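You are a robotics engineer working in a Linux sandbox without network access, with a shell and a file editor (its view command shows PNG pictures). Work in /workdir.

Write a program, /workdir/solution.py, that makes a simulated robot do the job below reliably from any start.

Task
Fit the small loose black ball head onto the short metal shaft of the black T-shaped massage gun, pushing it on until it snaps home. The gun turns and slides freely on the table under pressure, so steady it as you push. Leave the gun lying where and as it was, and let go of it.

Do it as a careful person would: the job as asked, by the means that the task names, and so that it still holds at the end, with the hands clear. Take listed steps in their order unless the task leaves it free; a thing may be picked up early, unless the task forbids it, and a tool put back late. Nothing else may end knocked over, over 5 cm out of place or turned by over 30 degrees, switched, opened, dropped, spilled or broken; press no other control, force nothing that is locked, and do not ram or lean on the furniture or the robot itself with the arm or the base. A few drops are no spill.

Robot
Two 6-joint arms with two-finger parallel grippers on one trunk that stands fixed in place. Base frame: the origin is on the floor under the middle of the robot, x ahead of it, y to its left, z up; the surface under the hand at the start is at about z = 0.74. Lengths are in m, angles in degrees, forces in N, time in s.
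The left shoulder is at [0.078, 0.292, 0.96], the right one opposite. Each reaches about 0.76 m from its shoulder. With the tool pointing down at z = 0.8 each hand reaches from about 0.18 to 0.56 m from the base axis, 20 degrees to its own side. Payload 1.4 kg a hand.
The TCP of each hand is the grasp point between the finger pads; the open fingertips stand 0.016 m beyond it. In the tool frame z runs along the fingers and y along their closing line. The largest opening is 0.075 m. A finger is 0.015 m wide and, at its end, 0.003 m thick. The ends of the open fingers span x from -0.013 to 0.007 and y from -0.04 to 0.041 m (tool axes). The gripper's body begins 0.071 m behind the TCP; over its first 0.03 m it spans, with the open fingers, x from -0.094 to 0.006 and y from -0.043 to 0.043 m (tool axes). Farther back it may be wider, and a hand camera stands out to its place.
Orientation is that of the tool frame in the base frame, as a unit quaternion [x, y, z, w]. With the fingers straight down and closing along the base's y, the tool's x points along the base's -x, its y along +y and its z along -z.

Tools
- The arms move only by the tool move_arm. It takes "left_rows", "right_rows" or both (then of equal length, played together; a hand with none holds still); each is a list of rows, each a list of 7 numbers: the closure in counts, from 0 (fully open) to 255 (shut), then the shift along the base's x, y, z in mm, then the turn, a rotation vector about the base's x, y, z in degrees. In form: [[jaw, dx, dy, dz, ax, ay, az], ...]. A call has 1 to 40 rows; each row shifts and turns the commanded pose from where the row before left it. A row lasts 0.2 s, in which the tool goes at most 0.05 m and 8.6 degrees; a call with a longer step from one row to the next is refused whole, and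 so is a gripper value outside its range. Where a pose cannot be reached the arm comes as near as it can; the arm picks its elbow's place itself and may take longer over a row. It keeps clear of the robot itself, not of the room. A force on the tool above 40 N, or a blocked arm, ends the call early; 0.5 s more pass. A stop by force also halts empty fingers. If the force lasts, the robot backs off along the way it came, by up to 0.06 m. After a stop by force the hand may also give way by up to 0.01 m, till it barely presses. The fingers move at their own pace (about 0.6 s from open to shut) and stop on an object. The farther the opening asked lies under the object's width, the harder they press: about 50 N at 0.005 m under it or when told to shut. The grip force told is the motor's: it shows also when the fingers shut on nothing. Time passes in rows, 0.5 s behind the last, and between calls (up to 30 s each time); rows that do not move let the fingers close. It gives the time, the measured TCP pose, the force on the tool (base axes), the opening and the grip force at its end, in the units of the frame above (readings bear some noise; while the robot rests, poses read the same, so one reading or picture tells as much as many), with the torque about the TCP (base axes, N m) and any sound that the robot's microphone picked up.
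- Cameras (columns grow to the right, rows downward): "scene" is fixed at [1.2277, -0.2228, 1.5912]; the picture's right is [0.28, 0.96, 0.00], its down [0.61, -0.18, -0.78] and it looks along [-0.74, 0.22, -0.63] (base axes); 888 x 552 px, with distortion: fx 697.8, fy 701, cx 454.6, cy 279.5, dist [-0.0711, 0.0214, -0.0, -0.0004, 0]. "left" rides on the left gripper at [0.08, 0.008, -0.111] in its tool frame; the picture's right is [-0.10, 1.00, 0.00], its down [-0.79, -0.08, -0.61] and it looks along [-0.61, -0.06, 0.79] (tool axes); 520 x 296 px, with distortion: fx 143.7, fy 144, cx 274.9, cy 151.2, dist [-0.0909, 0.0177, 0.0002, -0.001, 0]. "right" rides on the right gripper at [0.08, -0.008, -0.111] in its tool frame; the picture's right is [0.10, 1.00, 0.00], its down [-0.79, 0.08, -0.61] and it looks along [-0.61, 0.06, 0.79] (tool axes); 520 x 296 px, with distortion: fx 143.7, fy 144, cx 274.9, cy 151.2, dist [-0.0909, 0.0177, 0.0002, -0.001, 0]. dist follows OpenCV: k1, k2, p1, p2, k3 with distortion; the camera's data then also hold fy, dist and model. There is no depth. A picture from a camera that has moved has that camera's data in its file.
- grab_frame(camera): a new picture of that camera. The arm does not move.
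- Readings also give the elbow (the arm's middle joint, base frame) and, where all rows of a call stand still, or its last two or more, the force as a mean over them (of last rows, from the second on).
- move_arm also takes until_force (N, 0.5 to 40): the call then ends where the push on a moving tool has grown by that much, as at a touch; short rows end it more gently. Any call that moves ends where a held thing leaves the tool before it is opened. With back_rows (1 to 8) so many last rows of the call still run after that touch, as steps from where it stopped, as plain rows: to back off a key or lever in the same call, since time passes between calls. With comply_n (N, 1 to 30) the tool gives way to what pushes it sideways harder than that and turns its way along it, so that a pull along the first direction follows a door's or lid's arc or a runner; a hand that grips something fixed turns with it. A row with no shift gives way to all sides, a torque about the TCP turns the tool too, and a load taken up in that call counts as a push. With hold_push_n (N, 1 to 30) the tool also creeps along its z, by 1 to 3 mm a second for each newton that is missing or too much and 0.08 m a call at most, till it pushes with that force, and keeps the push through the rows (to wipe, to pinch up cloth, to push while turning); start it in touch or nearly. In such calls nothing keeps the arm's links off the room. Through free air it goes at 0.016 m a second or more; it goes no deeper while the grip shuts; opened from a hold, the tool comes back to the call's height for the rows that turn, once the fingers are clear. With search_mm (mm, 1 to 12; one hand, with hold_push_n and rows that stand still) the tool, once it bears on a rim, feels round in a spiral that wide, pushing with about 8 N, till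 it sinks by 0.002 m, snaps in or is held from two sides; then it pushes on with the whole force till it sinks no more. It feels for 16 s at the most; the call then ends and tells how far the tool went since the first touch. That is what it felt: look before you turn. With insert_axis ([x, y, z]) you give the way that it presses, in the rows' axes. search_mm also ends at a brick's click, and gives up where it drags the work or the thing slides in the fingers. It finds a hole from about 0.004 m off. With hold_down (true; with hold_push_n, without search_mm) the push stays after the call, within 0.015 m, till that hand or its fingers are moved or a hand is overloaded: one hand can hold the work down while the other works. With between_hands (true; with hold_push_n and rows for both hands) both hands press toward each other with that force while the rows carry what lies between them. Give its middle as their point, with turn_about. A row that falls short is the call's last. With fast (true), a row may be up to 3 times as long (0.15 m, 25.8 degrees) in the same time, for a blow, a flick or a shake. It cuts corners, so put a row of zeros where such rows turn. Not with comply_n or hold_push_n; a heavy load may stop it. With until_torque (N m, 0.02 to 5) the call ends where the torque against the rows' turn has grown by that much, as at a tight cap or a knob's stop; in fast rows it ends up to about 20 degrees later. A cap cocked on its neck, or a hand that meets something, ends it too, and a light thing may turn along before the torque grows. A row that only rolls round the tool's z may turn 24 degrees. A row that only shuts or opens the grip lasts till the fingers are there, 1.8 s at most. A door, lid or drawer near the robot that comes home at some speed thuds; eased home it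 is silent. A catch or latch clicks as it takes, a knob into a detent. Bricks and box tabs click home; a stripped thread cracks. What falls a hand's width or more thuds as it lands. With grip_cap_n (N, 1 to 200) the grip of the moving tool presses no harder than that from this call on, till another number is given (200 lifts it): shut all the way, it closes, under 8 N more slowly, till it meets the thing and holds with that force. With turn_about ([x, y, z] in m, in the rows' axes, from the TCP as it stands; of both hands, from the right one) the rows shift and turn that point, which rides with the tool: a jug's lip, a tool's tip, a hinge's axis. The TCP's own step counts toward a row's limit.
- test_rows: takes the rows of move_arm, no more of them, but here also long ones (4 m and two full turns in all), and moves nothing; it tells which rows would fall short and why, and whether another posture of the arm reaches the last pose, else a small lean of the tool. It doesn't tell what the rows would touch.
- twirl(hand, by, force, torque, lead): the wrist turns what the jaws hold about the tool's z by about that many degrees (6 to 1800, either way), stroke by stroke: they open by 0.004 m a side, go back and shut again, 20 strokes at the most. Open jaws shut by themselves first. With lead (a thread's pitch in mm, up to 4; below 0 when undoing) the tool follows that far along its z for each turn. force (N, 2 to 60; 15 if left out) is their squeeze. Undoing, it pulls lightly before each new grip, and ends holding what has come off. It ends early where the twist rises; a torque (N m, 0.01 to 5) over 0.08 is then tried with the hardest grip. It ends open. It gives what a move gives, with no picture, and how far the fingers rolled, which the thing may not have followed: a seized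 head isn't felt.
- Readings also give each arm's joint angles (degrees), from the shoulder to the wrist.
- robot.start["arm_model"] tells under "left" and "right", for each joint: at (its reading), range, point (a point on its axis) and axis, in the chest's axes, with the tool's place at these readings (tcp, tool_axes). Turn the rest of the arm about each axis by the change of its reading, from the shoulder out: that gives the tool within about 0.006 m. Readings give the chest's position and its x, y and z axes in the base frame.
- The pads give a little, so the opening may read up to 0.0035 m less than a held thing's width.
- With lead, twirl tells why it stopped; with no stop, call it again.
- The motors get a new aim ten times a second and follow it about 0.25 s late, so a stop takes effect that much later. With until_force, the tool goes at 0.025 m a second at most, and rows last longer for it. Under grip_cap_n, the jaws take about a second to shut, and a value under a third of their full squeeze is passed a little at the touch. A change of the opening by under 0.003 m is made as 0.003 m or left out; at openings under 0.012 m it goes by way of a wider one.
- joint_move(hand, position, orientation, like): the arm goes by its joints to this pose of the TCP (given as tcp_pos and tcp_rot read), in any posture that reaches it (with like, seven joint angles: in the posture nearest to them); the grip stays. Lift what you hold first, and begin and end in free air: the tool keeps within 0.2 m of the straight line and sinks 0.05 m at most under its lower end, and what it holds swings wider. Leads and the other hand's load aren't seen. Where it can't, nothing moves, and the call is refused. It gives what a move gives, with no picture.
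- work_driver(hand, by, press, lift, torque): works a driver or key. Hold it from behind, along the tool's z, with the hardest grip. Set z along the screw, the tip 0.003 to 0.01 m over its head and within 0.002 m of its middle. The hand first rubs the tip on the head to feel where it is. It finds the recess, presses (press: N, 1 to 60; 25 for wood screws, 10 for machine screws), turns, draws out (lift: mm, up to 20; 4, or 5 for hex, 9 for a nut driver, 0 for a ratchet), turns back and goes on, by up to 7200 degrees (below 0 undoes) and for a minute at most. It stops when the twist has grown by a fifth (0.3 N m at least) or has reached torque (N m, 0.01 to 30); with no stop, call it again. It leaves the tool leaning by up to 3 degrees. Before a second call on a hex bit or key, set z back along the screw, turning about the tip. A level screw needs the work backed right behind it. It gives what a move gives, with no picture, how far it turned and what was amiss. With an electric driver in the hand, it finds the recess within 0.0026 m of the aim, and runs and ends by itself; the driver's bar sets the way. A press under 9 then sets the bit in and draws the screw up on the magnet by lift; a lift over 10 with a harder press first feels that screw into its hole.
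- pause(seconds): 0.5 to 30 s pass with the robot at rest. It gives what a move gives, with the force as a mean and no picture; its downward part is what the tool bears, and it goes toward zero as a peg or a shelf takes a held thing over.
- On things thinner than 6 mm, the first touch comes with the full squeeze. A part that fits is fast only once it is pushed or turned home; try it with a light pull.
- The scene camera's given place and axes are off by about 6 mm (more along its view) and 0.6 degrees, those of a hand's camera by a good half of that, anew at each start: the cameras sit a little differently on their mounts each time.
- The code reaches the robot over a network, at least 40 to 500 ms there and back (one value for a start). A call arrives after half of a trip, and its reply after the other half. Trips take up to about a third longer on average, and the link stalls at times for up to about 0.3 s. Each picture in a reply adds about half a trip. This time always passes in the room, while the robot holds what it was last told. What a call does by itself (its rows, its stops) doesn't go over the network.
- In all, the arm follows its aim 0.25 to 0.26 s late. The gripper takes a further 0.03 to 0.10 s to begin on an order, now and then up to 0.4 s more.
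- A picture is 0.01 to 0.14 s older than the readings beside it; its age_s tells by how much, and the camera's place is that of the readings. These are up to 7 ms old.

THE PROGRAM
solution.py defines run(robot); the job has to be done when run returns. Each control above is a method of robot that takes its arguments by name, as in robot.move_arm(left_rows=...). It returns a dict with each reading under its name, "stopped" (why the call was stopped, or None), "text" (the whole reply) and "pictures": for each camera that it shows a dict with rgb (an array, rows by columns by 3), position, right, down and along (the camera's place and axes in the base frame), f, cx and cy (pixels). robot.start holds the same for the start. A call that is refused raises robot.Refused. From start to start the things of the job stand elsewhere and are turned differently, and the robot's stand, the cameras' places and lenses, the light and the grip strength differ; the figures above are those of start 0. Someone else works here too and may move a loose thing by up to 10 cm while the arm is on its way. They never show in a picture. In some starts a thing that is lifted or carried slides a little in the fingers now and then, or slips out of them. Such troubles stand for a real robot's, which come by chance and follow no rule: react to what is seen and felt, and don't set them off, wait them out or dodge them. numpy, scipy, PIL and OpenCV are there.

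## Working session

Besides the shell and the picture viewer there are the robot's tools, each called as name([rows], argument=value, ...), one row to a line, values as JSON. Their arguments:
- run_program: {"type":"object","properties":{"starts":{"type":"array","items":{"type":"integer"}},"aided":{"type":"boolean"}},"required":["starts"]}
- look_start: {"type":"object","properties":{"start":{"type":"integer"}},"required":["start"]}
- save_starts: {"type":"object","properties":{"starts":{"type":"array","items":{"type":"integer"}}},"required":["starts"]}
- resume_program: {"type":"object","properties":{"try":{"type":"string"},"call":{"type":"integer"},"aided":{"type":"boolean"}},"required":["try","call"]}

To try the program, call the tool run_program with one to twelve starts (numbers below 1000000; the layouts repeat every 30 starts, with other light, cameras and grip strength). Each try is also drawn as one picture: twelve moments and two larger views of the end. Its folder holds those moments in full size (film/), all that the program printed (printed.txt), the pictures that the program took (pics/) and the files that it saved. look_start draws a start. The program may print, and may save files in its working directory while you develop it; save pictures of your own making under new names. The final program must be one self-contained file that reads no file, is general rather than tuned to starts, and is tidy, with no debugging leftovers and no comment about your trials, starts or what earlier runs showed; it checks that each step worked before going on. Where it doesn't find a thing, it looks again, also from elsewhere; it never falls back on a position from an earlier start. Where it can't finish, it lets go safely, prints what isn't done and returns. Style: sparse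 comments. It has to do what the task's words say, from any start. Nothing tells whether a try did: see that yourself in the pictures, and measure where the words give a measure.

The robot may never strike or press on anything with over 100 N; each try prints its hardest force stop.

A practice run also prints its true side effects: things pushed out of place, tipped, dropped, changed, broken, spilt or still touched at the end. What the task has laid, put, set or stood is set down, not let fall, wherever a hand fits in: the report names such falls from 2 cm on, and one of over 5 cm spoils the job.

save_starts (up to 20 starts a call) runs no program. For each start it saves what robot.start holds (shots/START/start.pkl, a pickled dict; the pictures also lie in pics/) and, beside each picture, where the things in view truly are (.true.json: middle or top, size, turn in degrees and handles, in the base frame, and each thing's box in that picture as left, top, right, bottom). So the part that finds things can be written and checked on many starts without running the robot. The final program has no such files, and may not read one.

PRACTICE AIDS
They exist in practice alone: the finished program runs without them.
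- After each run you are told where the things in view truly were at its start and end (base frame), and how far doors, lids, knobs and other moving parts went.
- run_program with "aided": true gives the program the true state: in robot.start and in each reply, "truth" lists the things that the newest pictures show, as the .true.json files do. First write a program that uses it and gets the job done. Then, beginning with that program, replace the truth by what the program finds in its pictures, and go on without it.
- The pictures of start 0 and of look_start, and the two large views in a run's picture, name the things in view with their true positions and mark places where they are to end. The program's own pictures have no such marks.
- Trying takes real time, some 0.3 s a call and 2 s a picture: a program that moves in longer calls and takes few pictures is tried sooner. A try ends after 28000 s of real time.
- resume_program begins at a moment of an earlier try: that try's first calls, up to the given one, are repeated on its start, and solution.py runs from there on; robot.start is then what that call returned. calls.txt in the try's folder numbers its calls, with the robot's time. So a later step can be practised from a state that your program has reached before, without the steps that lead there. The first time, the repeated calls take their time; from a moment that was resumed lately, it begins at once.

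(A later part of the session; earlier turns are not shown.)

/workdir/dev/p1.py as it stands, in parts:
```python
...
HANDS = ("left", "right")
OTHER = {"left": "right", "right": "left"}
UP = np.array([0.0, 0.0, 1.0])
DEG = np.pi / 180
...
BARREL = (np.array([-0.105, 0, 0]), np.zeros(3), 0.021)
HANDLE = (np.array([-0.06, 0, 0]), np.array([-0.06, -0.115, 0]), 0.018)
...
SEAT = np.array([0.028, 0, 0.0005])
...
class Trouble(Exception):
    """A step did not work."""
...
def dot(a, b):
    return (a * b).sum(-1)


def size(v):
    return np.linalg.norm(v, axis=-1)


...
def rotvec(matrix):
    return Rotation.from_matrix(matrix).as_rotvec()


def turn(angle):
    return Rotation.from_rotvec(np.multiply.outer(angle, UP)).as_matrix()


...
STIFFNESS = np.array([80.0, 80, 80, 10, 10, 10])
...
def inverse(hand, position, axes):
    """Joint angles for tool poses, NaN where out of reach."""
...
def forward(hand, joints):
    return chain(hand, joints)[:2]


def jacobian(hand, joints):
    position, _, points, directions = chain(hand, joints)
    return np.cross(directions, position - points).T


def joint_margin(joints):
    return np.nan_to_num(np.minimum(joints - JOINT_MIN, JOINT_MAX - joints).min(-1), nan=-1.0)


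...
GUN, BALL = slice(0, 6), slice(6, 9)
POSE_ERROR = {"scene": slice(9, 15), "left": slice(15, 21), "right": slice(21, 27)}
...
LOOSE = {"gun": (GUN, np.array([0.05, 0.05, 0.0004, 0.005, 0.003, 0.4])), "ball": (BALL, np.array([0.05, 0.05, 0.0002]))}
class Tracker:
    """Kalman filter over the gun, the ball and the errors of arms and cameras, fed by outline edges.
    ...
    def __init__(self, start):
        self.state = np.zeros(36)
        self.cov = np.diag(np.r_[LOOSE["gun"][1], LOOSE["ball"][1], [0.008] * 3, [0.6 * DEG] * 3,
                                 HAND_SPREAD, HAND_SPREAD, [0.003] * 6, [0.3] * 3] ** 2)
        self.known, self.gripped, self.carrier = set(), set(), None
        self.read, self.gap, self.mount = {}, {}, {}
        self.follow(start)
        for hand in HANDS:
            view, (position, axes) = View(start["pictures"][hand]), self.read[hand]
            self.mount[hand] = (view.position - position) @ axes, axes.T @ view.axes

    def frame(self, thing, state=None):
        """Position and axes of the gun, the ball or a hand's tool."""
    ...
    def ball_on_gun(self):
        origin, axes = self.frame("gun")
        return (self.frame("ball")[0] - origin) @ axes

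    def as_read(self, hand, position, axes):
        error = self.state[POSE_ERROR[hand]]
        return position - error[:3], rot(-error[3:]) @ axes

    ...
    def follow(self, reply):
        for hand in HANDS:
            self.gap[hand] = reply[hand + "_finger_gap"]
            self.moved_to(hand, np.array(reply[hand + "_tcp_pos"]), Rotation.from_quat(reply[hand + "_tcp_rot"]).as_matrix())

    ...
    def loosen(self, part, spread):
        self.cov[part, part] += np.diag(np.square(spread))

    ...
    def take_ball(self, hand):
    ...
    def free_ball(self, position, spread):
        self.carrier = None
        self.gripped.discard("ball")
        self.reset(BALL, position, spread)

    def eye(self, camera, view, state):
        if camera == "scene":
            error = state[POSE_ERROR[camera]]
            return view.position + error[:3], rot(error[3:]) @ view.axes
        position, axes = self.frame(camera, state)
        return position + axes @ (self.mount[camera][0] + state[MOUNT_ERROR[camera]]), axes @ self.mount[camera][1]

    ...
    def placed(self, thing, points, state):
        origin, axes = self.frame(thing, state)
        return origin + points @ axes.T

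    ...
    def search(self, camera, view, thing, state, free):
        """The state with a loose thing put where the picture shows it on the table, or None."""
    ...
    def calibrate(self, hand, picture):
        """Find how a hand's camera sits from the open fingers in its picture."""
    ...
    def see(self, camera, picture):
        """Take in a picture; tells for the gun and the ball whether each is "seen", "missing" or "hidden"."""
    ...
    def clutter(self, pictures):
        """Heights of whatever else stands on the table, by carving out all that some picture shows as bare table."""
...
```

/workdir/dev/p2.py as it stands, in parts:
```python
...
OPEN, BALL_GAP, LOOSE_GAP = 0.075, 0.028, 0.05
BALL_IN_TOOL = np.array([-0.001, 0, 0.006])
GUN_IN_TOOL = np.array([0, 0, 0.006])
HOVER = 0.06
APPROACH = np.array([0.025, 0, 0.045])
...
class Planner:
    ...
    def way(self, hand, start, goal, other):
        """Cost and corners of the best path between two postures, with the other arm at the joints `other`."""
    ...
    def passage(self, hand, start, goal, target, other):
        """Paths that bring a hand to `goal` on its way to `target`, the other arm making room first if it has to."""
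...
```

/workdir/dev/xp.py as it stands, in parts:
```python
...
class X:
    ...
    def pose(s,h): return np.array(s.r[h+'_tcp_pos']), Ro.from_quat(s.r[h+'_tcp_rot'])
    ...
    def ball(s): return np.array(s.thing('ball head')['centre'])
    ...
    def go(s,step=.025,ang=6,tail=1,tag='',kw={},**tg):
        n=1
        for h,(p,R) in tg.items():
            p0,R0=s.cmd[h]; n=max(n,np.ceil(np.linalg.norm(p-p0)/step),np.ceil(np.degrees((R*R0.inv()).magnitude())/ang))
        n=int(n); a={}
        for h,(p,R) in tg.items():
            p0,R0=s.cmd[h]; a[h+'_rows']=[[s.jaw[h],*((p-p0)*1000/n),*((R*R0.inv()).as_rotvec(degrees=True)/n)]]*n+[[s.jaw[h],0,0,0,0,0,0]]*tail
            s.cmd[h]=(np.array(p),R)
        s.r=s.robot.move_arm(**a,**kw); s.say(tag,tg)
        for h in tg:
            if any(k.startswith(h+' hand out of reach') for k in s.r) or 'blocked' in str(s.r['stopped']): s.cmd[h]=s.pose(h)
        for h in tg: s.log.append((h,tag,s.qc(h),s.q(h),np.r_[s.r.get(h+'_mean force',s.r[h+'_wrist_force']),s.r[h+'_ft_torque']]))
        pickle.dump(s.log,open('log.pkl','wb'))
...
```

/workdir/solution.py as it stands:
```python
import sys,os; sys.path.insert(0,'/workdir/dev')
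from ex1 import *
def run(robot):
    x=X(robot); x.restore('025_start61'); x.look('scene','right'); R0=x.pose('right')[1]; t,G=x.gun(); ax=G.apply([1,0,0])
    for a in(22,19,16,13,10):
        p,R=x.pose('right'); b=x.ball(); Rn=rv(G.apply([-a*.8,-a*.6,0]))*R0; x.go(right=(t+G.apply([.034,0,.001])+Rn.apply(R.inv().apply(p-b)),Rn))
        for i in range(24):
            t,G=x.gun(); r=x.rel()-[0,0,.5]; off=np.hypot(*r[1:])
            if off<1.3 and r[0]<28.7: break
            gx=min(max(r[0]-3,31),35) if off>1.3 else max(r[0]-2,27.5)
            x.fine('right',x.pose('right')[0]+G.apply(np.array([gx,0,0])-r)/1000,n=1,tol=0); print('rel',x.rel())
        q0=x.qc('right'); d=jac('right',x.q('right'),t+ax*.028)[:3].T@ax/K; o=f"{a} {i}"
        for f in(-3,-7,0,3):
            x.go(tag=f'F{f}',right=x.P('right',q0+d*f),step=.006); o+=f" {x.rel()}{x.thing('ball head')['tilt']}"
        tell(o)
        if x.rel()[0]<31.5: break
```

```bash
cd /workdir; cat > dev/p3.py <<'E'


# ---------------------------------------------------------------- doing

SHUT = 255
# Small corrections spare the shoulder, whose friction is the greatest.
NIMBLE = np.array([1, 0, 1, 1, 1, 0.2])
TOUCH, PUSH, PULL = 3.0, 12.0, 4.0


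class Job:
    def __init__(self, robot):
        self.robot = robot
        self.tracker = Tracker(robot.start)
        self.aim = {hand: self.tracker.joints(hand) for hand in HANDS}
        self.jaw = {hand: 0 for hand in HANDS}
        self.planner = self.plan = self.held_axes = None

    def move(self, paths, step=0.03, still=0):
        """Play paths of joint postures, one for each hand named; False if the robot cut them short."""
        corners = {hand: np.vstack([self.aim[hand], path]) for hand, path in paths.items()}
        rows = {hand: [] for hand in paths}
        for leg in range(len(next(iter(corners.values()))) - 1):
            rough = [strides(hand, np.linspace(*path[leg:leg + 2], 11)) for hand, path in corners.items()]
            count = int(max(10 * max(size(steps[:, :3]).max() / 1000 / step, size(steps[:, 3:]).max() / 7) for steps in rough)) + 1
            for hand, path in corners.items():
                rows[hand] += strides(hand, np.linspace(*path[leg:leg + 2], count + 1)).tolist()
        rows = {hand + "_rows": [[self.jaw[hand], *row] for row in steps + [[0] * 6] * still] for hand, steps in rows.items()}
        for first in range(0, len(next(iter(rows.values()))), 40):
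            reply = self.robot.move_arm(**{name: steps[first:first + 40] for name, steps in rows.items()})
            self.tracker.follow(reply)
            short = [hand for hand in paths if reply["stopped"] or any(key.startswith(hand + " hand out of reach") for key in reply)]
            if short:
                self.aim.update({hand: self.tracker.joints(hand) if hand in short else corners[hand][-1] for hand in paths})
                return False
        self.aim.update({hand: path[-1] for hand, path in corners.items()})
        return True

    def set_jaw(self, hand, jaw):
        self.jaw[hand] = jaw
        self.move({hand: self.aim[hand]})

    def look(self, *cameras):
        """The best that any of these cameras can tell of the gun and of the ball."""
        reports = [self.tracker.see(camera, self.robot.grab_frame(camera=camera)["pictures"][camera]) for camera in cameras]
        return {thing: max((report[thing] for report in reports), key=("hidden", "missing", "seen").index) for thing in LOOSE}

    def miss(self, hand, point, target, axes):
        """How far a point of the tool is from its target, and by what angle the tool is off."""
        position, now = self.tracker.frame(hand)
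        return target - position - now @ point, size(rotvec(axes @ now.T))

    def within(self, hand, point, target, axes, slack):
        """`slack` holds the tolerated offsets as rows, at right angles to one another."""
        offset, angle = self.miss(hand, point, target, axes)
        return size(slack @ offset / dot(slack, slack)) < 1 and angle < 3.5 * DEG

    def steer(self, hand, point, target, axes, slack, tries=8):
        """Bring a point of the tool to a target, correcting by the readings for sag and friction."""
        for _ in range(tries):
            if self.within(hand, point, target, axes, slack):
                return
            offset, angle = self.miss(hand, point, target, axes)
            joints = self.tracker.joints(hand)
            if size(offset) > 0.007 or angle > 3.5 * DEG:
                step = inverse(hand, *self.tracker.as_read(hand, target - axes @ point, axes)) - joints
            else:
                step = 0.85 * NIMBLE * (np.linalg.pinv(jacobian(hand, joints) * NIMBLE) @ offset)
            if not np.isfinite(step).all() or not self.move({hand: self.aim[hand] + step}, 0.012):
                raise Trouble(f"the {hand} hand could not get where it had to be")

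    def travel(self, hand, position, axes, above):
        """Go to a place `above` a tool pose."""
        target, goal = (inverse(hand, position + offset, axes) for offset in (0, above))
        other = self.tracker.joints(OTHER[hand])
        if "gun" in self.tracker.gripped:
            moves = [(hand, self.planner.way(hand, self.aim[hand], goal, other)[1])]
        else:
            moves = self.planner.passage(hand, self.aim[hand], goal, target, other)
        for arm, path in moves:
            if path is None or not self.move({arm: path[1:]}, 0.02 if arm == self.tracker.carrier else 0.035, 1):
                raise Trouble(f"the {arm} arm did not get through")

    def shift(self, hand, offset):
        position, axes = forward(hand, self.aim[hand])
        for share in (1, 0.7, 0.4):
            joints = inverse(hand, position + share * offset, axes)
            if joint_margin(joints) > 0:
                return self.move({hand: joints}, 0.015)

    def survey(self):
        pictures = self.robot.start["pictures"]
        for hand in HANDS:
            self.tracker.calibrate(hand, pictures[hand])
        for camera in ("scene", *HANDS):
            self.tracker.see(camera, pictures[camera])
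        self.planner = Planner(self.tracker, self.tracker.clutter(pictures))

    def close_in(self, hand, thing, point, grasp, slack):
        """Lower an open hand around a loose thing, looking on the way; False if something was moved meanwhile."""
        places = self.places()
        target, axes = grasp()
        self.travel(hand, target - axes @ point, axes, HOVER * UP)
        for height, wide in ((HOVER, 8), (0.03, 4), (0, 1)):
            for again in range(8):
                if again or height < HOVER:
                    self.steer(hand, point, target + height * UP, axes, wide * slack[:, None] * axes.T)
                report = self.look(hand)
                if report[thing] != "seen" or size(self.places() - places).max() > 0.015:
                    self.shift(hand, (HOVER - height) * UP)
                    return False
                target, axes = grasp()
                if self.within(hand, point, target + height * UP, axes, 1.3 * wide * slack[:, None] * axes.T):
                    break
        return True

    def places(self):
        """Where the things that lie loose are."""
        gun = self.tracker.placed("gun", np.array([SEAT, BARREL[0], HANDLE[1]]), self.tracker.state)
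        return gun if self.tracker.carrier else np.vstack([gun, self.tracker.frame("ball")[0]])

    def on_gun(self, point, axes):
        origin, gun = self.tracker.frame("gun")
        return origin + gun @ point, gun @ axes

    def locate(self, thing):
        for cameras in (["scene"], HANDS):
            if self.look(*cameras)[thing] == "seen":
                return
        raise Trouble(f"the {thing} is nowhere to be seen")

    def fetch_ball(self):
        for again in range(6):
            if again:
                self.locate("ball")
            self.plan = self.planner.plan()
            hand = self.plan["carrier"]
            if self.close_in(hand, "ball", BALL_IN_TOOL, lambda: (self.tracker.frame("ball")[0], self.plan["pick"]),
                             np.array([0.002, 0.0006, 0.002])):
                self.held_axes = self.tracker.frame(hand)[1]
                self.set_jaw(hand, SHUT)
                self.tracker.take_ball(hand)
                self.shift(hand, HOVER * UP)
                self.check_ball()
                return self.look(hand)
        raise Trouble("the ball could not be picked up")

    def check_ball(self):
        if not 0.02 < self.tracker.gap[self.tracker.carrier] < 0.033:
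            raise Trouble("the ball is not in the fingers")

    def hold_gun(self):
        hand = OTHER[self.tracker.carrier]
        for again in range(6):
            if again:
                self.locate("gun")
            self.plan = self.planner.plan([self.tracker.carrier], self.held_axes)
            position, axes = self.plan["hold"]
            if self.close_in(hand, "gun", GUN_IN_TOOL, lambda: self.on_gun(position + axes @ GUN_IN_TOOL, axes),
                             np.array([0.0025, 0.0015, 0.0025])):
                self.set_jaw(hand, SHUT)
                self.tracker.gripped.add("gun")
                self.tracker.loosen(GUN, [0.0015, 0.0015, 0.0005, 0.005, 0.01, 0.03])
                if not 0.03 < self.tracker.gap[hand] < 0.047:
                    raise Trouble("the gun is not in the fingers")
                return self.look(hand)
        raise Trouble("the gun could not be gripped")

    def bring_ball(self, offset, slack, cameras):
        """Steer the ball to an offset from its seat until the cameras agree that it is there."""
        hand = self.tracker.carrier
        for _ in range(4):
            limits = np.array(slack)[:, None] * self.tracker.frame("gun")[1].T
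            self.steer(hand, self.tracker.state[BALL], *self.on_gun(SEAT + offset, self.plan["fit"]), limits)
            self.check_ball()
            self.look(*cameras)
            if self.within(hand, self.tracker.state[BALL], *self.on_gun(SEAT + offset, self.plan["fit"]), 1.4 * limits):
                return

    def press(self, rest, force):
        """Press the ball toward the gun, or pull it away, while the holder bears against it and down."""
        carrier, along = self.tracker.carrier, self.tracker.frame("gun")[1][:, 0]
        loads = {carrier: -force * along, OTHER[carrier]: 0.5 * force * along - 0.7 * abs(force) * UP}
        self.move({hand: rest[hand] + jacobian(hand, self.tracker.joints(hand)).T @ load / STIFFNESS for hand, load in loads.items()}, 0.006, 1)
        for hand in HANDS:
            self.tracker.loosen(POSE_ERROR[hand], [0.0005] * 3 + [0.003] * 3)
        self.tracker.loosen(GUN, [0.001, 0.001, 0.0003, 0.003, 0.005, 0.01])
        self.check_ball()

    def fit_ball(self):
        hand, everyone = self.tracker.carrier, (*HANDS, "scene")
        target, axes = self.on_gun(SEAT, self.plan["fit"])
        self.travel(hand, target - axes @ BALL_IN_TOOL, axes, self.tracker.frame("gun")[1] @ APPROACH)
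        self.check_ball()
        self.look(*everyone)
        self.bring_ball([0.02, 0, 0.022], [0.005] * 3, [hand])
        self.bring_ball([0.016, 0, 0.002], [0.003] * 3, everyone)
        for y, z in ((0, 0), (0, 0), (0, 2), (0, -2), (2, 0), (-2, 0)):
            aside = np.array([0, y, z]) / 1000
            self.bring_ball(aside + [0.004, 0, 0], [0.002, 0.0009, 0.0009], everyone)
            self.steer(hand, self.tracker.state[BALL], *self.on_gun(SEAT + aside + [0.0005, 0, 0], self.plan["fit"]), 0.0015 * np.eye(3), 3)
            rest = dict(self.aim)
            self.press(rest, TOUCH)
            self.look(*HANDS)
            off = self.tracker.ball_on_gun() - SEAT
            if size(off[1:]) < 0.004:
                self.press(rest, PUSH)
                self.press(rest, 0)
            self.press(rest, -PULL)
            self.look(*HANDS)
            fast = size(self.tracker.ball_on_gun() - SEAT) < 0.0045
            if fast:
                return self.press(rest, 0)
            self.move({OTHER[hand]: rest[OTHER[hand]]}, 0.006)
        raise Trouble("the ball did not snap home")

    def let_go(self):
        hand = self.tracker.carrier
        self.set_jaw(hand, int(SHUT * (1 - LOOSE_GAP / OPEN)))
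        self.tracker.free_ball(self.tracker.frame("ball")[0], [0.002] * 3)
        self.shift(hand, self.tracker.frame("gun")[1] @ APPROACH)
        self.look(*HANDS)
        self.set_jaw(OTHER[hand], 0)
        self.tracker.gripped.discard("gun")
        self.shift(OTHER[hand], HOVER * UP)
        self.look(*HANDS, "scene")


def strides(hand, joints):
    """The shifts (mm) and turns (degrees) from each posture to the next."""
    positions, axes = forward(hand, joints)
    return np.c_[1000 * np.diff(positions, axis=0), rotvec(axes[1:] @ np.swapaxes(axes[:-1], 1, 2)) / DEG]


def run(robot):
    job = Job(robot)
    try:
        job.survey()
        job.fetch_ball()
        job.hold_gun()
        job.fit_ball()
        job.let_go()
    except Trouble as trouble:
        print(f"Not done: {trouble}.")
E
cat > dev/build.sh <<'E'
cd /workdir; cat dev/p1.py dev/p2.py dev/p3.py > dev/sol.py
if [ "$1" = final ]; then cp dev/sol.py solution.py; else printf "import sys; sys.path.insert(0,'/workdir/dev')\nfrom shim import run\n" > solution.py; fi
E
cat > dev/shim.py <<'E'
import sys,pickle,time,traceback,os,copy,numpy as np
import sol
from sol import *
np.set_printoptions(precision=1,suppress=True,linewidth=250,sign=' ')
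LOG=open('log.txt','w',buffering=1); EV=[]; S={'n':0,'clock':0,'truth':{},'depth':0}
def log(*a): print(*a,file=LOG)
def desc(R):
    hd=(np.degrees(np.arctan2(-R[0,1],R[1,1]))+180)%360
    return f'{hd:.0f}/{np.degrees(np.arcsin(-R[2,0])):.0f}/{np.degrees(np.arcsin(R[2,1])):.0f}'
def truth_of(T):
    g,b=T.get('massage gun'),T.get('ball head')
    if not g or not b: return None
    G=turn(g['yaw']*DEG); t=np.array(g['centre'])+G@[.046,.047,.001]
    return t,G,np.array(b['centre']),b['tilt'],g['tilt']
def line(k,T):
    t=truth_of(T); o=f'est{k.ball_on_gun()*1000}'
    if t:
        f=k.frame('gun'); o+=f' true{(t[2]-t[0])@t[1]*1000} tilt{t[3]}/{t[4]} dg{(f[0]-t[0])*1000}{np.degrees(rotvec(f[1]@t[1].T))[2]:.1f} db{(k.frame("ball")[0]-t[2])*1000}'
    return o
class Proxy:
    Refused=Exception
    def __init__(s,r): s.r=r; s.start=r.start; s.Refused=r.Refused; s.note(r.start)
    def note(s,r):
        for t in r.get('truth') or []: S['truth'][t['name']]=t
        S['clock']=r.get('clock',S['clock'])
    def __getattr__(s,n):
        def f(**k):
            r=getattr(s.r,n)(**k); S['n']+=1; s.note(r)
            if n!='grab_frame':
                ex={a:v for a,v in r.items() if not a.startswith(('left_tcp','right_tcp','chest')) and not a.endswith(('_force','mean force','_torque','_gap','joint angles','_elbow',"tool's z of")) and a not in('text','clock','truth','pictures') and v}
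                hs=[h for h in HANDS if h+'_rows' in k or k.get('hand')==h]; t=truth_of(S['truth'])
                log(f"  {S['n']:3d} {S['clock']:5.1f} {n[:4]}",*[f"{h[0]}{len(k.get(h+'_rows',[]))} p{np.array(r[h+'_tcp_pos'])*1000} F{np.array(r.get(h+'_mean force',r[h+'_wrist_force']))} g{r[h+'_finger_gap']*1000:.1f}" for h in hs],f'true{(t[2]-t[0])@t[1]*1000} t{t[3]}' if t else '',('!!',ex) if ex else '')
            return r
        return f
def record(name):
    f=getattr(Tracker,name)
    def g(s,*a):
        top=S['depth']==0; S['depth']+=1
        try: r=f(s,*a)
        finally: S['depth']-=1
        if top:
            if name=='follow': a=({k:v for k,v in a[0].items() if k not in('pictures','text')},)
            EV.append((name,a,dict(S['truth']),S['n'],set(s.gripped)))
            if name=='see':
                l=getattr(s,'last',(0,{},[])); log(f"L {S['n']:3d} {a[0][:5]:5s} {r['gun'][0]}{r['ball'][0]} c{l[0]:.0f}",' '.join(f'{t[0]}{v[0]*100:.0f}/{v[1]*100:.0f}' for t,v in l[1].items()),l[2] or '',line(s,S['truth']))
        return r
    setattr(Tracker,name,g)
for n in('follow','see','calibrate','take_ball','free_ball','loosen','reset'): record(n)
def announce(name):
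    f=getattr(Job,name)
    def g(s,*a,**k):
        log('#',name,*[np.round(np.array(x)*1000,1) if isinstance(x,(list,np.ndarray)) and np.ndim(x)==1 and not isinstance(x[0],str) else x for x in a if not callable(x) and not isinstance(x,dict) and np.ndim(x)<2])
        try: return f(s,*a,**k)
        except Trouble as e: log('## trouble in',name,e); raise
    setattr(Job,name,g)
for n in 'fetch_ball hold_gun fit_ball let_go bring_ball press locate close_in put_down back_off slide_gun'.split():
    if hasattr(Job,n): announce(n)
_plan=Planner.plan
def plan(s,*a,**k):
    t0=time.time(); p=_plan(s,*a,**k); log(f"# plan {p['cost']:.2f} carrier {p['carrier']} hold {p['hold'][0][:2]*1000} {desc(p['hold'][1])} fit {desc(p['fit'])} pick {desc(p['pick'])} ap{p.get('apart',0)*1000:.0f} {p.get('tag','')} {time.time()-t0:.1f}s"); return p
Planner.plan=plan
def run(robot):
    try: sol.run(Proxy(robot))
    except Exception: traceback.print_exc(file=LOG); print(traceback.format_exc()[-400:])
    finally:
        log('END',S['n'],S['clock'],truth_of(S['truth']) and ((lambda t:((t[2]-t[0])@t[1]*1000,t[3]))(truth_of(S['truth']))))
        pickle.dump((robot.start,EV),open('events.pkl','wb'))
E
bash dev/build.sh; python3 -c "import sys; sys.path.insert(0,'dev'); import sol"; cat solution.py
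```

```text
import sys; sys.path.insert(0,'/workdir/dev')
from shim import run
```

run_program(starts=[15], aided=true)

```text
start 15: the program ran to its end; ended at 95 s after 78 calls; force stops 0; side effects: none; picture: runs/030_start15/film.png
truly, at the start (base frame, m): massage gun middle [0.331, 0.058, 0.76], turned -55.0 degrees; ball head middle [0.37, -0.06, 0.755], turned -90.0 degrees; flat side panel middle [0.615, 0.269, 0.74], its own corners [[0.509, 0.327, 0.74], [0.507, 0.215, 0.74], [0.722, 0.211, 0.74], [0.724, 0.323, 0.74]], 100% lying open; mate cup middle [0.558, -0.217, 0.788], turned -90.0 degrees; flask cup middle [0.558, -0.315, 0.972], turned -70.0 degrees; flat side panel middle [0.676, 0.261, 0.741], its own corners [[0.572, 0.323, 0.741], [0.565, 0.212, 0.741], [0.78, 0.198, 0.74], [0.787, 0.31, 0.74]], 100% lying open; vacuum flask middle [0.558, -0.315, 0.857], turned -70.0 degrees; phone middle [0.647, -0.07, 0.79], turned -130.0 degrees; inner tier steel tube middle [0.567, 0.552, 0.951], turned -164.0 degrees; panel sleeve middle [0.566, 0.556, 0.951], turned -164.0 degrees; loose steel tube middle [0.729, 0.053, 0.745], turned -90.0 degrees; inner tier side panel middle [0.566, 0.556, 0.85], its own corners [[0.55, 0.61, 0.758], [0.582, 0.502, 0.758], [0.582, 0.502, 0.942], [0.55, 0.61, 0.942]], 5% lying open
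truly, at the end (base frame, m): massage gun middle [0.326, 0.135, 0.76], turned -54.0 degrees; ball head middle [0.408, 0.102, 0.762], turned -79.0 degrees; phone middle [0.647, -0.07, 0.79], turned -130.0 degrees; flat side panel middle [0.615, 0.269, 0.74], its own corners [[0.509, 0.327, 0.74], [0.507, 0.215, 0.74], [0.722, 0.211, 0.74], [0.724, 0.323, 0.74]], 100% lying open; loose steel tube middle [0.729, 0.053, 0.745], turned -90.0 degrees; flat side panel middle [0.676, 0.261, 0.741], its own corners [[0.572, 0.323, 0.741], [0.565, 0.212, 0.741], [0.78, 0.198, 0.74], [0.787, 0.31, 0.74]], 100% lying open; mate cup middle [0.558, -0.217, 0.788], turned -90.0 degrees; loose steel tube middle [0.741, 0.028, 0.745], turned -92.0 degrees; loose steel tube middle [0.77, 0.04, 0.745], turned -92.0 degrees; loose steel tube middle [0.775, 0.008, 0.745], turned -92.0 degrees; carton lid middle [0.733, -0.138, 0.795], turned to -0.0 degrees (shut 0.0, open 170.0); green carton middle [0.733, -0.138, 0.767], turned -130.0 degrees; vacuum flask middle [0.558, -0.315, 0.857], turned -70.0 degrees
truly, parts that move: carton lid turns from 0 (shut) to 170 (open) degrees: -0 at the start, -0 to -0 on the way, -0 at the end
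```

```bash
cd /workdir; cut -c1-170 runs/030_start15/log.txt
```

```text
L   0 scene ss c2 g65/88 b100/100 ['gun', 'ball'] est[ 72.5 -83.8  -4.4] true[ 73.  -82.7  -6. ] tilt0/1 dg[ 6.4  2.1 -0.1]0.7 db[ 6.7  1.7  0. ]
L   0 left  ss c8 g98/100 b100/100 l98/100 ['gun', 'ball'] est[ 73.6 -84.   -4.7] true[ 73.  -82.7  -6. ] tilt0/1 dg[ 2.6 -0.4  0.1]0.7 db[ 3.2 -1.9 -0. ]
L   0 right ss c4 g82/89 b100/100 r93/95 ['gun', 'ball'] est[ 73.  -83.8  -4.6] true[ 73.  -82.7  -6. ] tilt0/1 dg[-0.3  3.   0. ]0.4 db[-0.3  2.3 -0. ]
# fetch_ball
# plan 0.16 carrier right hold [-60.8 -43. ] 89/-10/8 fit 174/-30/0 pick 110/-30/0 ap48  0.2s
# close_in right ball [-1.  0.  6.] [ 2.   0.6  2. ]
    1   6.2 move r12 p[371.9 -59.4 824.8] F[-0.5  0.   1.2] g75.1 true[ 126.  -122.8   -6. ] t0 
L   2 right ms c1 b100/100 r100/100  est[ 73.  -83.8  -4.7] true[ 137.  -129.8   -6. ] tilt0/1 dg[  4.8 -77.1   0. ]-1.5 db[ 0.2  2.4 -0. ]
    3   8.5 move r3 p[372.  -57.6 794.6] F[-1.9 -0.2  1.7] g75.1 true[ 137.  -129.8   -6. ] t0 
L   4 right ms c1 b100/100 r100/100  est[ 73.1 -83.8  -4.7] true[ 137.  -129.8   -6. ] tilt0/1 dg[  4.4 -77.7   0. ]-1.6 db[-0.3  1.8 -0. ]
    5  10.8 move r3 p[369.4 -60.2 766.1] F[-1.4 -0.6  3. ] g75.1 true[ 137.  -129.8   -6. ] t0 
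L   6 right ms c1 b100/100 r95/100  est[ 73.1 -83.8  -4.6] true[ 137.  -129.8   -6. ] tilt0/1 dg[  4.3 -77.7   0. ]-1.6 db[-0.4  1.8  0. ]
    7  13.3 move r1 p[369.5 -60.1 766. ] F[-0.4  0.3  1.6] g24.8 true[ 137.  -129.8   -6. ] t0 
    8  15.3 move r5 p[362.9 -62.6 815. ] F[ 2.6  0.7 -2.7] g24.8 true[ 134.4 -136.6   42. ] t2 
L   9 right ms c1 b46/48  est[ 71.  -90.2  44.4] true[ 134.4 -136.6   43. ] tilt2/1 dg[  4.3 -77.7   0. ]-1.6 db[-0.5  1.3 -0.1]
# hold_gun
# plan 0.19 carrier right hold [-60.8 -43. ] 89/-10/8 fit 170/-30/-0 pick 110/-30/-0 ap48  0.0s
# close_in left gun [ 0.  0.  6.] [ 2.5  1.5  2.5]
   10  17.7 move r4 p[ 394.6 -107.4  814.5] F[ 0.7  0.2  0.1] g24.8 true[ 188.  -136.9   43. ] t1 
   11  23.1 move l22 p[ 325.7   74.5  827.8] F[ 0.6 -0.8  1.7] g75.1 true[ 188.8 -137.5   42. ] t1 
L  12 left  ss c2 g72/81 b48/48 l55/55 ['gun'] est[ 190.2 -142.    44.8] true[ 188.8 -137.5   42. ] tilt1/1 dg[ 0.1  3.9 -0. ]0.8 db[ 0.  -0.4  0. ]
   13  25.0 move l1 p[ 325.6   74.6  827.7] F[ 0.7 -0.6  1.6] g75.1 true[ 188.8 -137.5   42. ] t1 
# locate gun
L  14 scene sh c4 g78/100 b0/0  est[ 190.1 -140.    44.4] true[ 188.8 -137.5   42. ] tilt1/1 dg[-0.2  2.6 -0.1]0.1 db[-1.5 -0.4 -0.1]
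# plan 0.25 carrier right hold [-60.8 -43. ] 89/-10/8 fit 176/-30/-0 pick 110/-30/-0 ap47  0.0s
# close_in left gun [ 0.  0.  6.] [ 2.5  1.5  2.5]
   15  27.5 move l4 p[ 319.8  153.2  825.1] F[-0.1 -2.4 -1.6] g75.1 true[ 188.8 -137.5   42. ] t1 
L  16 left  ss c3 g96/100 b35/48 l93/100  est[ 191.1 -138.8   44.1] true[ 188.8 -137.5   42. ] tilt1/1 dg[-0.5  2.4 -0.1]-0.0 db[-1.  -0.6 -0.2]
   17  29.9 move l3 p[ 321.9  150.7  796.4] F[ 1.1 -2.5  0.3] g75.1 true[ 188.8 -137.5   42. ] t1 
L  18 left  ss c2 g97/100 b40/46 l93/100  est[ 191.6 -138.8   43.9] true[ 188.8 -137.5   42. ] tilt1/1 dg[-0.8  2.4 -0.1]-0.1 db[-0.9 -1.  -0.3]
   19  32.2 move l3 p[ 321.4  150.7  763.6] F[ 0.1  0.   3.2] g75.1 true[ 188.8 -137.5   42. ] t1 
   20  33.4 move l1 p[ 318.5  152.2  762.1] F[-0.4  1.5  0. ] g75.1 true[ 188.8 -137.5   42. ] t1 
L  21 left  ss c10 g91/99 b25/33 l77/100  est[ 191.8 -138.9   43.7] true[ 188.8 -137.5   42. ] tilt1/1 dg[-1.2  2.1 -0.2]0.0 db[-1.  -1.4 -0.2]
   22  35.1 move l1 p[ 316.7  150.   762.3] F[-0.4  2.4  0.2] g75.1 true[ 188.8 -137.5   42. ] t1 
L  23 left  ss c1 g92/100 b21/29 l84/100  est[ 191.9 -138.9   43.3] true[ 188.8 -137.5   42. ] tilt1/1 dg[-1.2  2.1 -0.1]-0.0 db[-1.2 -1.4 -0.5]
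   24  36.9 move l1 p[ 318.8  150.   763.8] F[-2.3  2.8  0.9] g75.1 true[ 188.8 -137.5   42. ] t1 
L  25 left  ss c2 g91/100 b21/35 l86/100  est[ 191.9 -139.    43. ] true[ 188.8 -137.5   42. ] tilt1/1 dg[-1.2  2.3 -0.1]-0.0 db[-1.1 -1.4 -0.7]
   26  38.9 move l1 p[ 319.   150.2  764.2] F[-1.5  2.1  0.4] g36.6 true[ 191.1 -134.    42. ] t1 
L  27 left  ss c0 g55/58 b19/29  est[ 193.  -136.8   42. ] true[ 191.1 -134.    42. ] tilt1/1 dg[-1.6  1.9  0. ]0.5 db[-1.1 -1.4 -0.8]
# fit_ball
   28  42.9 move r12 p[ 423.    85.7  817.1] F[-4.5 -3.5  0. ] g24.8 true[56.1 -0.  44. ] t2 
L  29 left  ss c2 g56/58 b40/54  est[57.  -1.1 43.3] true[56.1 -0.  44. ] tilt2/1 dg[-1.6  2.8  0.1]0.6 db[-2.1  1.6 -0.2]
L  30 right ss c2 g44/52 b42/46  est[57.  -1.1 43.2] true[56.1 -0.  44. ] tilt2/1 dg[-1.7  2.7  0. ]0.5 db[-2.3  1.4 -0.5]
L  31 scene sh c1 g55/74 b0/0  est[56.9 -1.1 43.3] true[56.1 -0.  44. ] tilt2/1 dg[-1.7  2.7 -0. ]0.5 db[-2.2  1.4 -0.6]
# bring_ball [ 20.   0.  22.] [ 5.  5.  5.] ['right']
   32  46.1 move r2 p[ 421.7   91.3  797. ] F[ 1.8  0.7  1.2] g24.8 true[ 50.9   1.3  23. ] t1 
L  33 right ss c2 g42/51 b46/48  est[ 51.7   1.2  23.1] true[ 50.9   1.3  23. ] tilt1/1 dg[-1.8  2.8 -0. ]0.6 db[-1.3  2.2  0.2]
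# bring_ball [ 16.   0.   2.] [ 3.  3.  3.] ('left', 'right', 'scene')
   34  48.1 move r2 p[ 415.9   97.7  777.3] F[ 1.   0.   1.4] g24.8 true[ 42.3   1.3   4. ] t1 
L  35 left  ss c1 g56/58 b50/50  est[ 43.5   0.5   2.7] true[ 42.3   1.3   4. ] tilt1/1 dg[-1.8  2.7 -0. ]0.6 db[-1.5  1.5 -1.3]
L  36 right ss c3 g39/52 b46/46  est[ 43.    0.4   2.7] true[ 42.3   1.3   4. ] tilt1/1 dg[-1.9  2.7 -0.1]0.6 db[-2.   1.8 -1.3]
L  37 scene ss c1 g50/69 b21/23  est[ 43.    0.4   2.8] true[ 42.3   1.3   3. ] tilt1/1 dg[-1.9  2.7  0. ]0.6 db[-2.   1.8 -0.1]
# bring_ball [ 4.  0.  0.] [ 2.   0.9  0.9] ('left', 'right', 'scene')
   38  51.3 move r1 p[ 407.9  104.8  772.1] F[-9.9 -6.1  2.2] g26.6 true[31.9 -1.  -2. ] t0 
   39  52.4 move r1 p[ 407.5  105.1  772.7] F[-4.8 -3.9  0.7] g27.8 true[31.9 -1.  -1. ] t0 
   40  53.6 move r1 p[ 409.   106.4  776.4] F[-9.2 -3.4  2.4] g27.8 true[ 30.9   1.    3. ] t1 
   41  54.7 move r1 p[ 409.2  107.6  776.6] F[-0.2 -0.6  1.5] g27.8 true[ 30.1   1.6   3. ] t1 
   42  55.8 move r1 p[ 408.7  107.8  776.4] F[-0.3 -0.6  0.9] g27.8 true[ 30.1   1.6   2. ] t1 
   43  57.0 move r1 p[ 406.8  107.4  775.5] F[ 2.2  2.   1.2] g27.8 true[27.5 -0.3  1. ] t1 
   44  58.1 move r1 p[ 406.7  107.4  775.5] F[ 2.4  1.4  0.9] g27.8 true[27.5 -0.3  1. ] t1 
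   45  59.3 move r1 p[ 407.9  106.3  775.2] F[-7.5 -3.6  1.6] g27.8 true[ 28.1   0.5   2. ] t1 
L  46 left  ss c9 g52/58 b35/40  est[30.7 -0.3 -0.1] true[ 28.1   0.5   2. ] tilt1/1 dg[-1.9  3.5  0. ]0.6 db[-0.8  1.1 -2. ]
L  47 right ss c17 g41/57 b42/42  est[28.9 -0.4  1.4] true[ 28.1   0.5   2. ] tilt1/1 dg[-1.6  3.1 -0. ]0.5 db[-1.7  2.  -0.6]
L  48 scene ss c1 g44/66 b19/19  est[28.9 -0.4  1.2] true[ 28.1   0.5   2. ] tilt1/1 dg[-1.7  3.1 -0.1]0.5 db[-1.7  2.1 -0.8]
   49  62.4 move r1 p[ 409.1  105.8  774.9] F[ 1.7  0.8  1.9] g27.8 true[ 28.1   0.5   1. ] t1 
L  50 left  ss c3 g53/57 b31/33  est[ 30.1   0.4   0.2] true[ 28.1   0.5   1. ] tilt1/1 dg[-1.6  3.1 -0. ]0.5 db[-0.4  1.6 -0.7]
L  51 right ss c16 g41/55 b42/42  est[28.9 -0.1  1. ] true[ 28.1   0.5   1. ] tilt1/1 dg[-1.2  3.  -0.1]0.5 db[-1.1  2.1  0. ]
L  52 scene ss c2 g44/66 b21/21  est[ 28.9   0.1   1. ] true[ 28.1   0.5   1. ] tilt1/1 dg[-1.4  3.  -0.2]0.5 db[-1.1  2.2 -0.1]
   53  65.7 move r1 p[ 409.6  105.3  775.2] F[-1.   0.6  1.3] g27.8 true[ 28.1   0.5   1. ] t1 
L  54 left  ss c1 g53/57 b33/35  est[ 30.1   0.2   0.7] true[ 28.1   0.5   1. ] tilt1/1 dg[-1.4  3.  -0.1]0.5 db[-0.3  1.3 -0.3]
L  55 right ss c2 g42/55 b44/44  est[29.2 -0.1  0.9] true[ 28.1   0.5   1. ] tilt1/1 dg[-1.3  2.9 -0.1]0.4 db[-1.   1.8 -0.2]
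L  56 scene ss c1 g46/66 b21/21  est[29.2 -0.   0.9] true[ 28.1   0.5   1. ] tilt1/1 dg[-1.4  2.9 -0.1]0.5 db[-1.   1.8 -0.1]
   57  68.8 move r1 p[ 409.5  104.8  774.9] F[-6.7 -2.2  2.2] g27.8 true[ 28.1   0.5   1. ] t1 
L  58 left  ss c0 g53/57 b35/35  est[30.3 -0.1  0.5] true[ 28.1   0.5   1. ] tilt1/1 dg[-1.4  2.9 -0.1]0.5 db[-0.4  0.9 -0.4]
L  59 right ss c2 g39/55 b42/42  est[29.4 -0.2  1.1] true[ 28.1   0.5   1. ] tilt1/1 dg[-1.3  2.8 -0.2]0.4 db[-1.   1.4  0. ]
L  60 scene ss c0 g45/66 b21/21  est[29.4 -0.2  1.1] true[ 28.1   0.5   1. ] tilt1/1 dg[-1.3  2.8 -0.2]0.4 db[-1.   1.5  0. ]
# press 3.0
   61  72.4 move l4 p[ 319.2  149.2  764. ] F[-2.4  4.7  3.1] g36.6 r4 p[ 406.1  107.4  775.2] F[-7.2 -5.   2.2] g27.8 true[27.5 -0.3  2. ] t2 
L  62 left  ss c13 g52/54 b27/29  est[27.4 -0.3  2.3] true[27.5 -0.3  2. ] tilt2/1 dg[-2.   2.8 -0.4]0.4 db[-2.   2.9  0. ]
L  63 right ss c9 g40/54 b40/40  est[28.3 -0.2  1.7] true[27.5 -0.3  2. ] tilt2/1 dg[-2.4  3.4 -0.1]0.6 db[-1.7  2.9 -0.3]
# press 12.0
   64  76.4 move l9 p[ 318.6  148.   763.9] F[-3.3  5.7  9.2] g36.6 r9 p[ 403.7  111.8  776.6] F[ 7.6 -4.6  1. ] g27.8 true[ 26.7   0.3   2. ] t2 
# press 0
   65  79.5 move l11 p[ 319.3  150.3  764.4] F[-0.9  0.7 -0.1] g36.6 r11 p[ 409.3  105.8  775.2] F[ 3.8  2.2  1.4] g27.8 true[ 27.3   1.1   1. ] t2 
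# press -4.0
   66  81.6 move l6 p[ 318.5  150.6  763.7] F[ 2.2 -2.4  1.9] g36.6 r6 p[ 411.   101.8  774.6] F[-2.5  3.2  1.3] g27.8 true[29.7 -0.6  2. ] t2 
L  67 left  ss c21 g53/58 b35/40  est[32.4 -0.5 -2. ] true[29.7 -0.6  2. ] tilt2/1 dg[-1.5  2.6  0.4]0.4 db[ 0.4  0.7 -3.4]
L  68 right ss c11 g43/59 b42/42  est[29.3 -0.4  0.9] true[29.7 -0.6  2. ] tilt2/1 dg[-1.   1.6 -0.4]0.2 db[-1.   2.2 -1.5]
# press 0
   69  85.0 move l6 p[ 319.8  148.9  764.2] F[ 0.2  1.2  0.4] g36.6 r6 p[ 409.3  103.4  775.4] F[ 0.9  2.2  1.6] g27.8 true[28.9 -0.1  2. ] t2 
# let_go
   70  86.4 move r1 p[ 410.3  102.4  773.6] F[ 0.1  0.6  1. ] g50.7 true[28.9 -0.1  1. ] t1 
   71  88.2 move r4 p[ 422.4   80.4  806.4] F[-7.5 -4.3  1.2] g50.7 true[28.9 -0.1  1. ] t1 
L  72 left  ss c5 g54/56 b88/88  est[29.5 -0.2  0.2] true[28.9 -0.1  1. ] tilt1/1 dg[-0.9  2.3 -0.1]0.1 db[-0.7  1.8 -0.8]
L  73 right ss c9 g45/53 b88/88  est[28.7 -0.2  1.2] true[28.9 -0.1  1. ] tilt1/1 dg[-0.8  2.1 -0.2]0.0 db[-1.   2.2  0.2]
   74  91.0 move l1 p[ 319.9  149.   764.2] F[-0.9  1.5 -0.1] g74.7 true[28.9 -0.1  1. ] t1 
   75  92.9 move l5 p[ 317.6  151.7  820.2] F[ 0.4  0.3 -1.7] g74.7 true[28.9 -0.1  1. ] t1 
L  76 left  ss c1 g78/81 b88/90 l89/100  est[28.7 -0.1  1.1] true[28.9 -0.1  1. ] tilt1/1 dg[-0.8  2.1 -0.2]-0.0 db[-1.   2.2  0. ]
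L  77 right ss c2 g61/75 b92/92  est[28.7 -0.2  1.2] true[28.9 -0.1  1. ] tilt1/1 dg[-0.8  2.1 -0.2]-0.0 db[-1.   2.2  0.1]
L  78 scene ss c1 g59/84 b60/60  est[28.6 -0.1  1.2] true[28.9 -0.1  1. ] tilt1/1 dg[-0.8  2.2 -0.7]-0.0 db[-1.1  2.4 -0.3]
END 78 92.9 (array([28.9, -0.1,  1. ]), 1)
```

View /workdir/runs/030_start15/film.png

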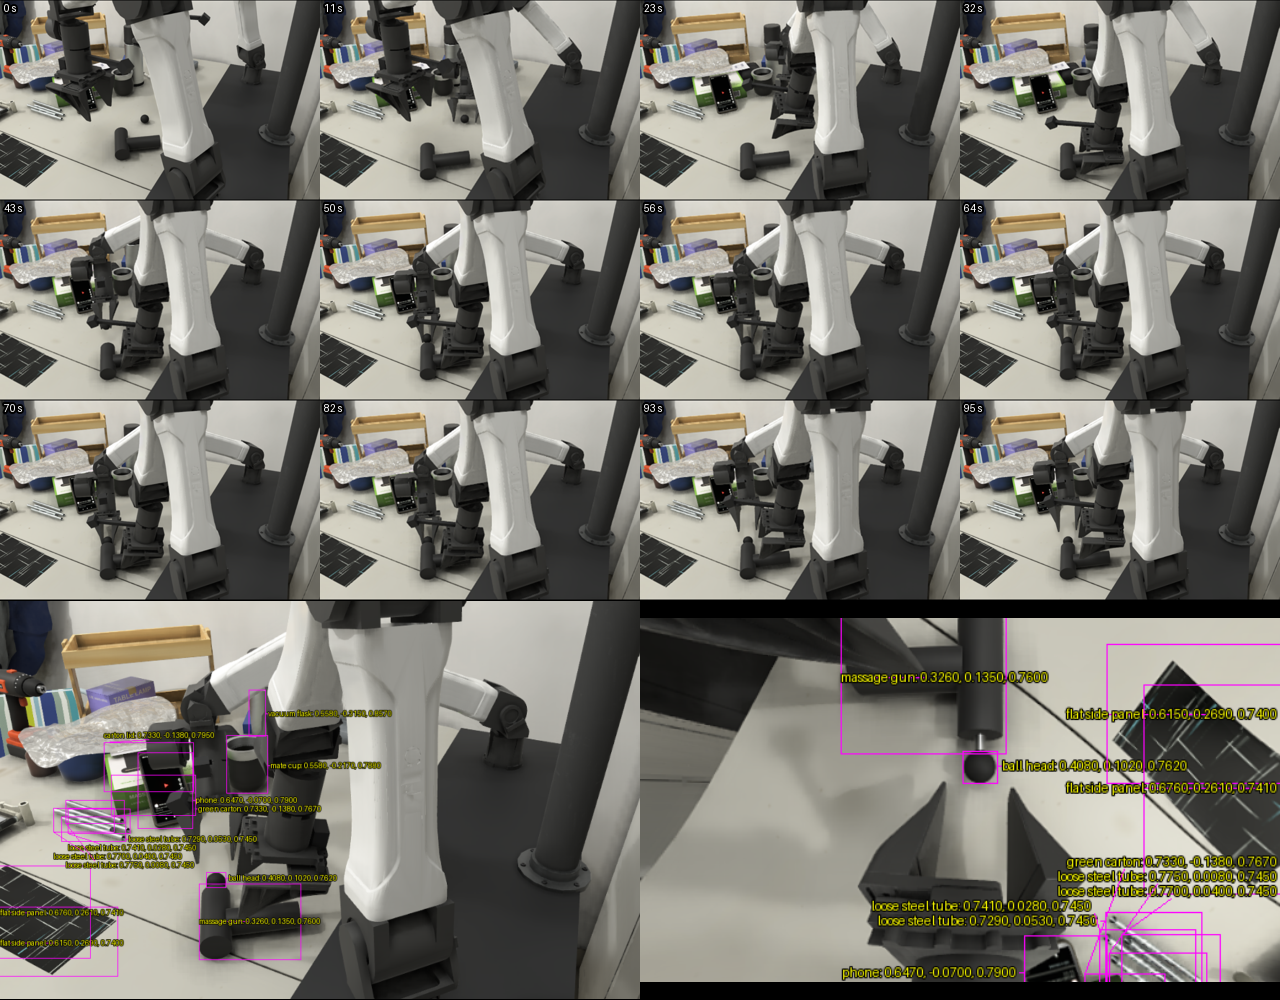

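```bash
cd /workdir; cat > dev/sum.py <<'E'
import sys,glob,re,numpy as np,os
def vec(s,key):
    m=re.search(key+r'\[([^\]]*)\]',s); return np.array(m.group(1).split(),float) if m else None
np.set_printoptions(precision=1,suppress=True)
for pat in sys.argv[1:]:
  for d in sorted(glob.glob(f'/workdir/runs/{pat}*'),key=lambda d:(d.split('_')[0],int(d.split('start')[-1]))):
    if not os.path.exists(d+'/log.txt'): continue
    L=open(d+'/log.txt').read().split('\n'); plans=[l for l in L if l.startswith('# plan')]
    o=os.path.basename(d)+' '+(re.sub(r'\s+',' ',plans[-1][7:]).replace('carrier ','').split(' pick')[0] if plans else '')+f' np{len(plans)}'
    i=[k for k,l in enumerate(L) if l.startswith('# bring_ball [ 4.') or l.startswith('# bring_ball [4.')]
    if i:
        l=[l for l in L[:i[0]] if l.startswith('L')][-1]
        if vec(l,'true') is not None: o+=f" err{vec(l,'est')-vec(l,'true')} "+re.search(r'tilt\S*',l).group(0)
    o+=f" tries{len(i)} {[l for l in L if l.startswith('END')][0].replace('array','') if any(l.startswith('END') for l in L) else 'NOEND'}"
    print(re.sub(r' +',' ',o))
    for l in L:
        if l.startswith('##') or '!!' in l or 'Error' in l: print('     ',l[:14],l[l.find('!!'):][:230] if '!!' in l else l[14:200])
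E
```

```text
(no output)
```

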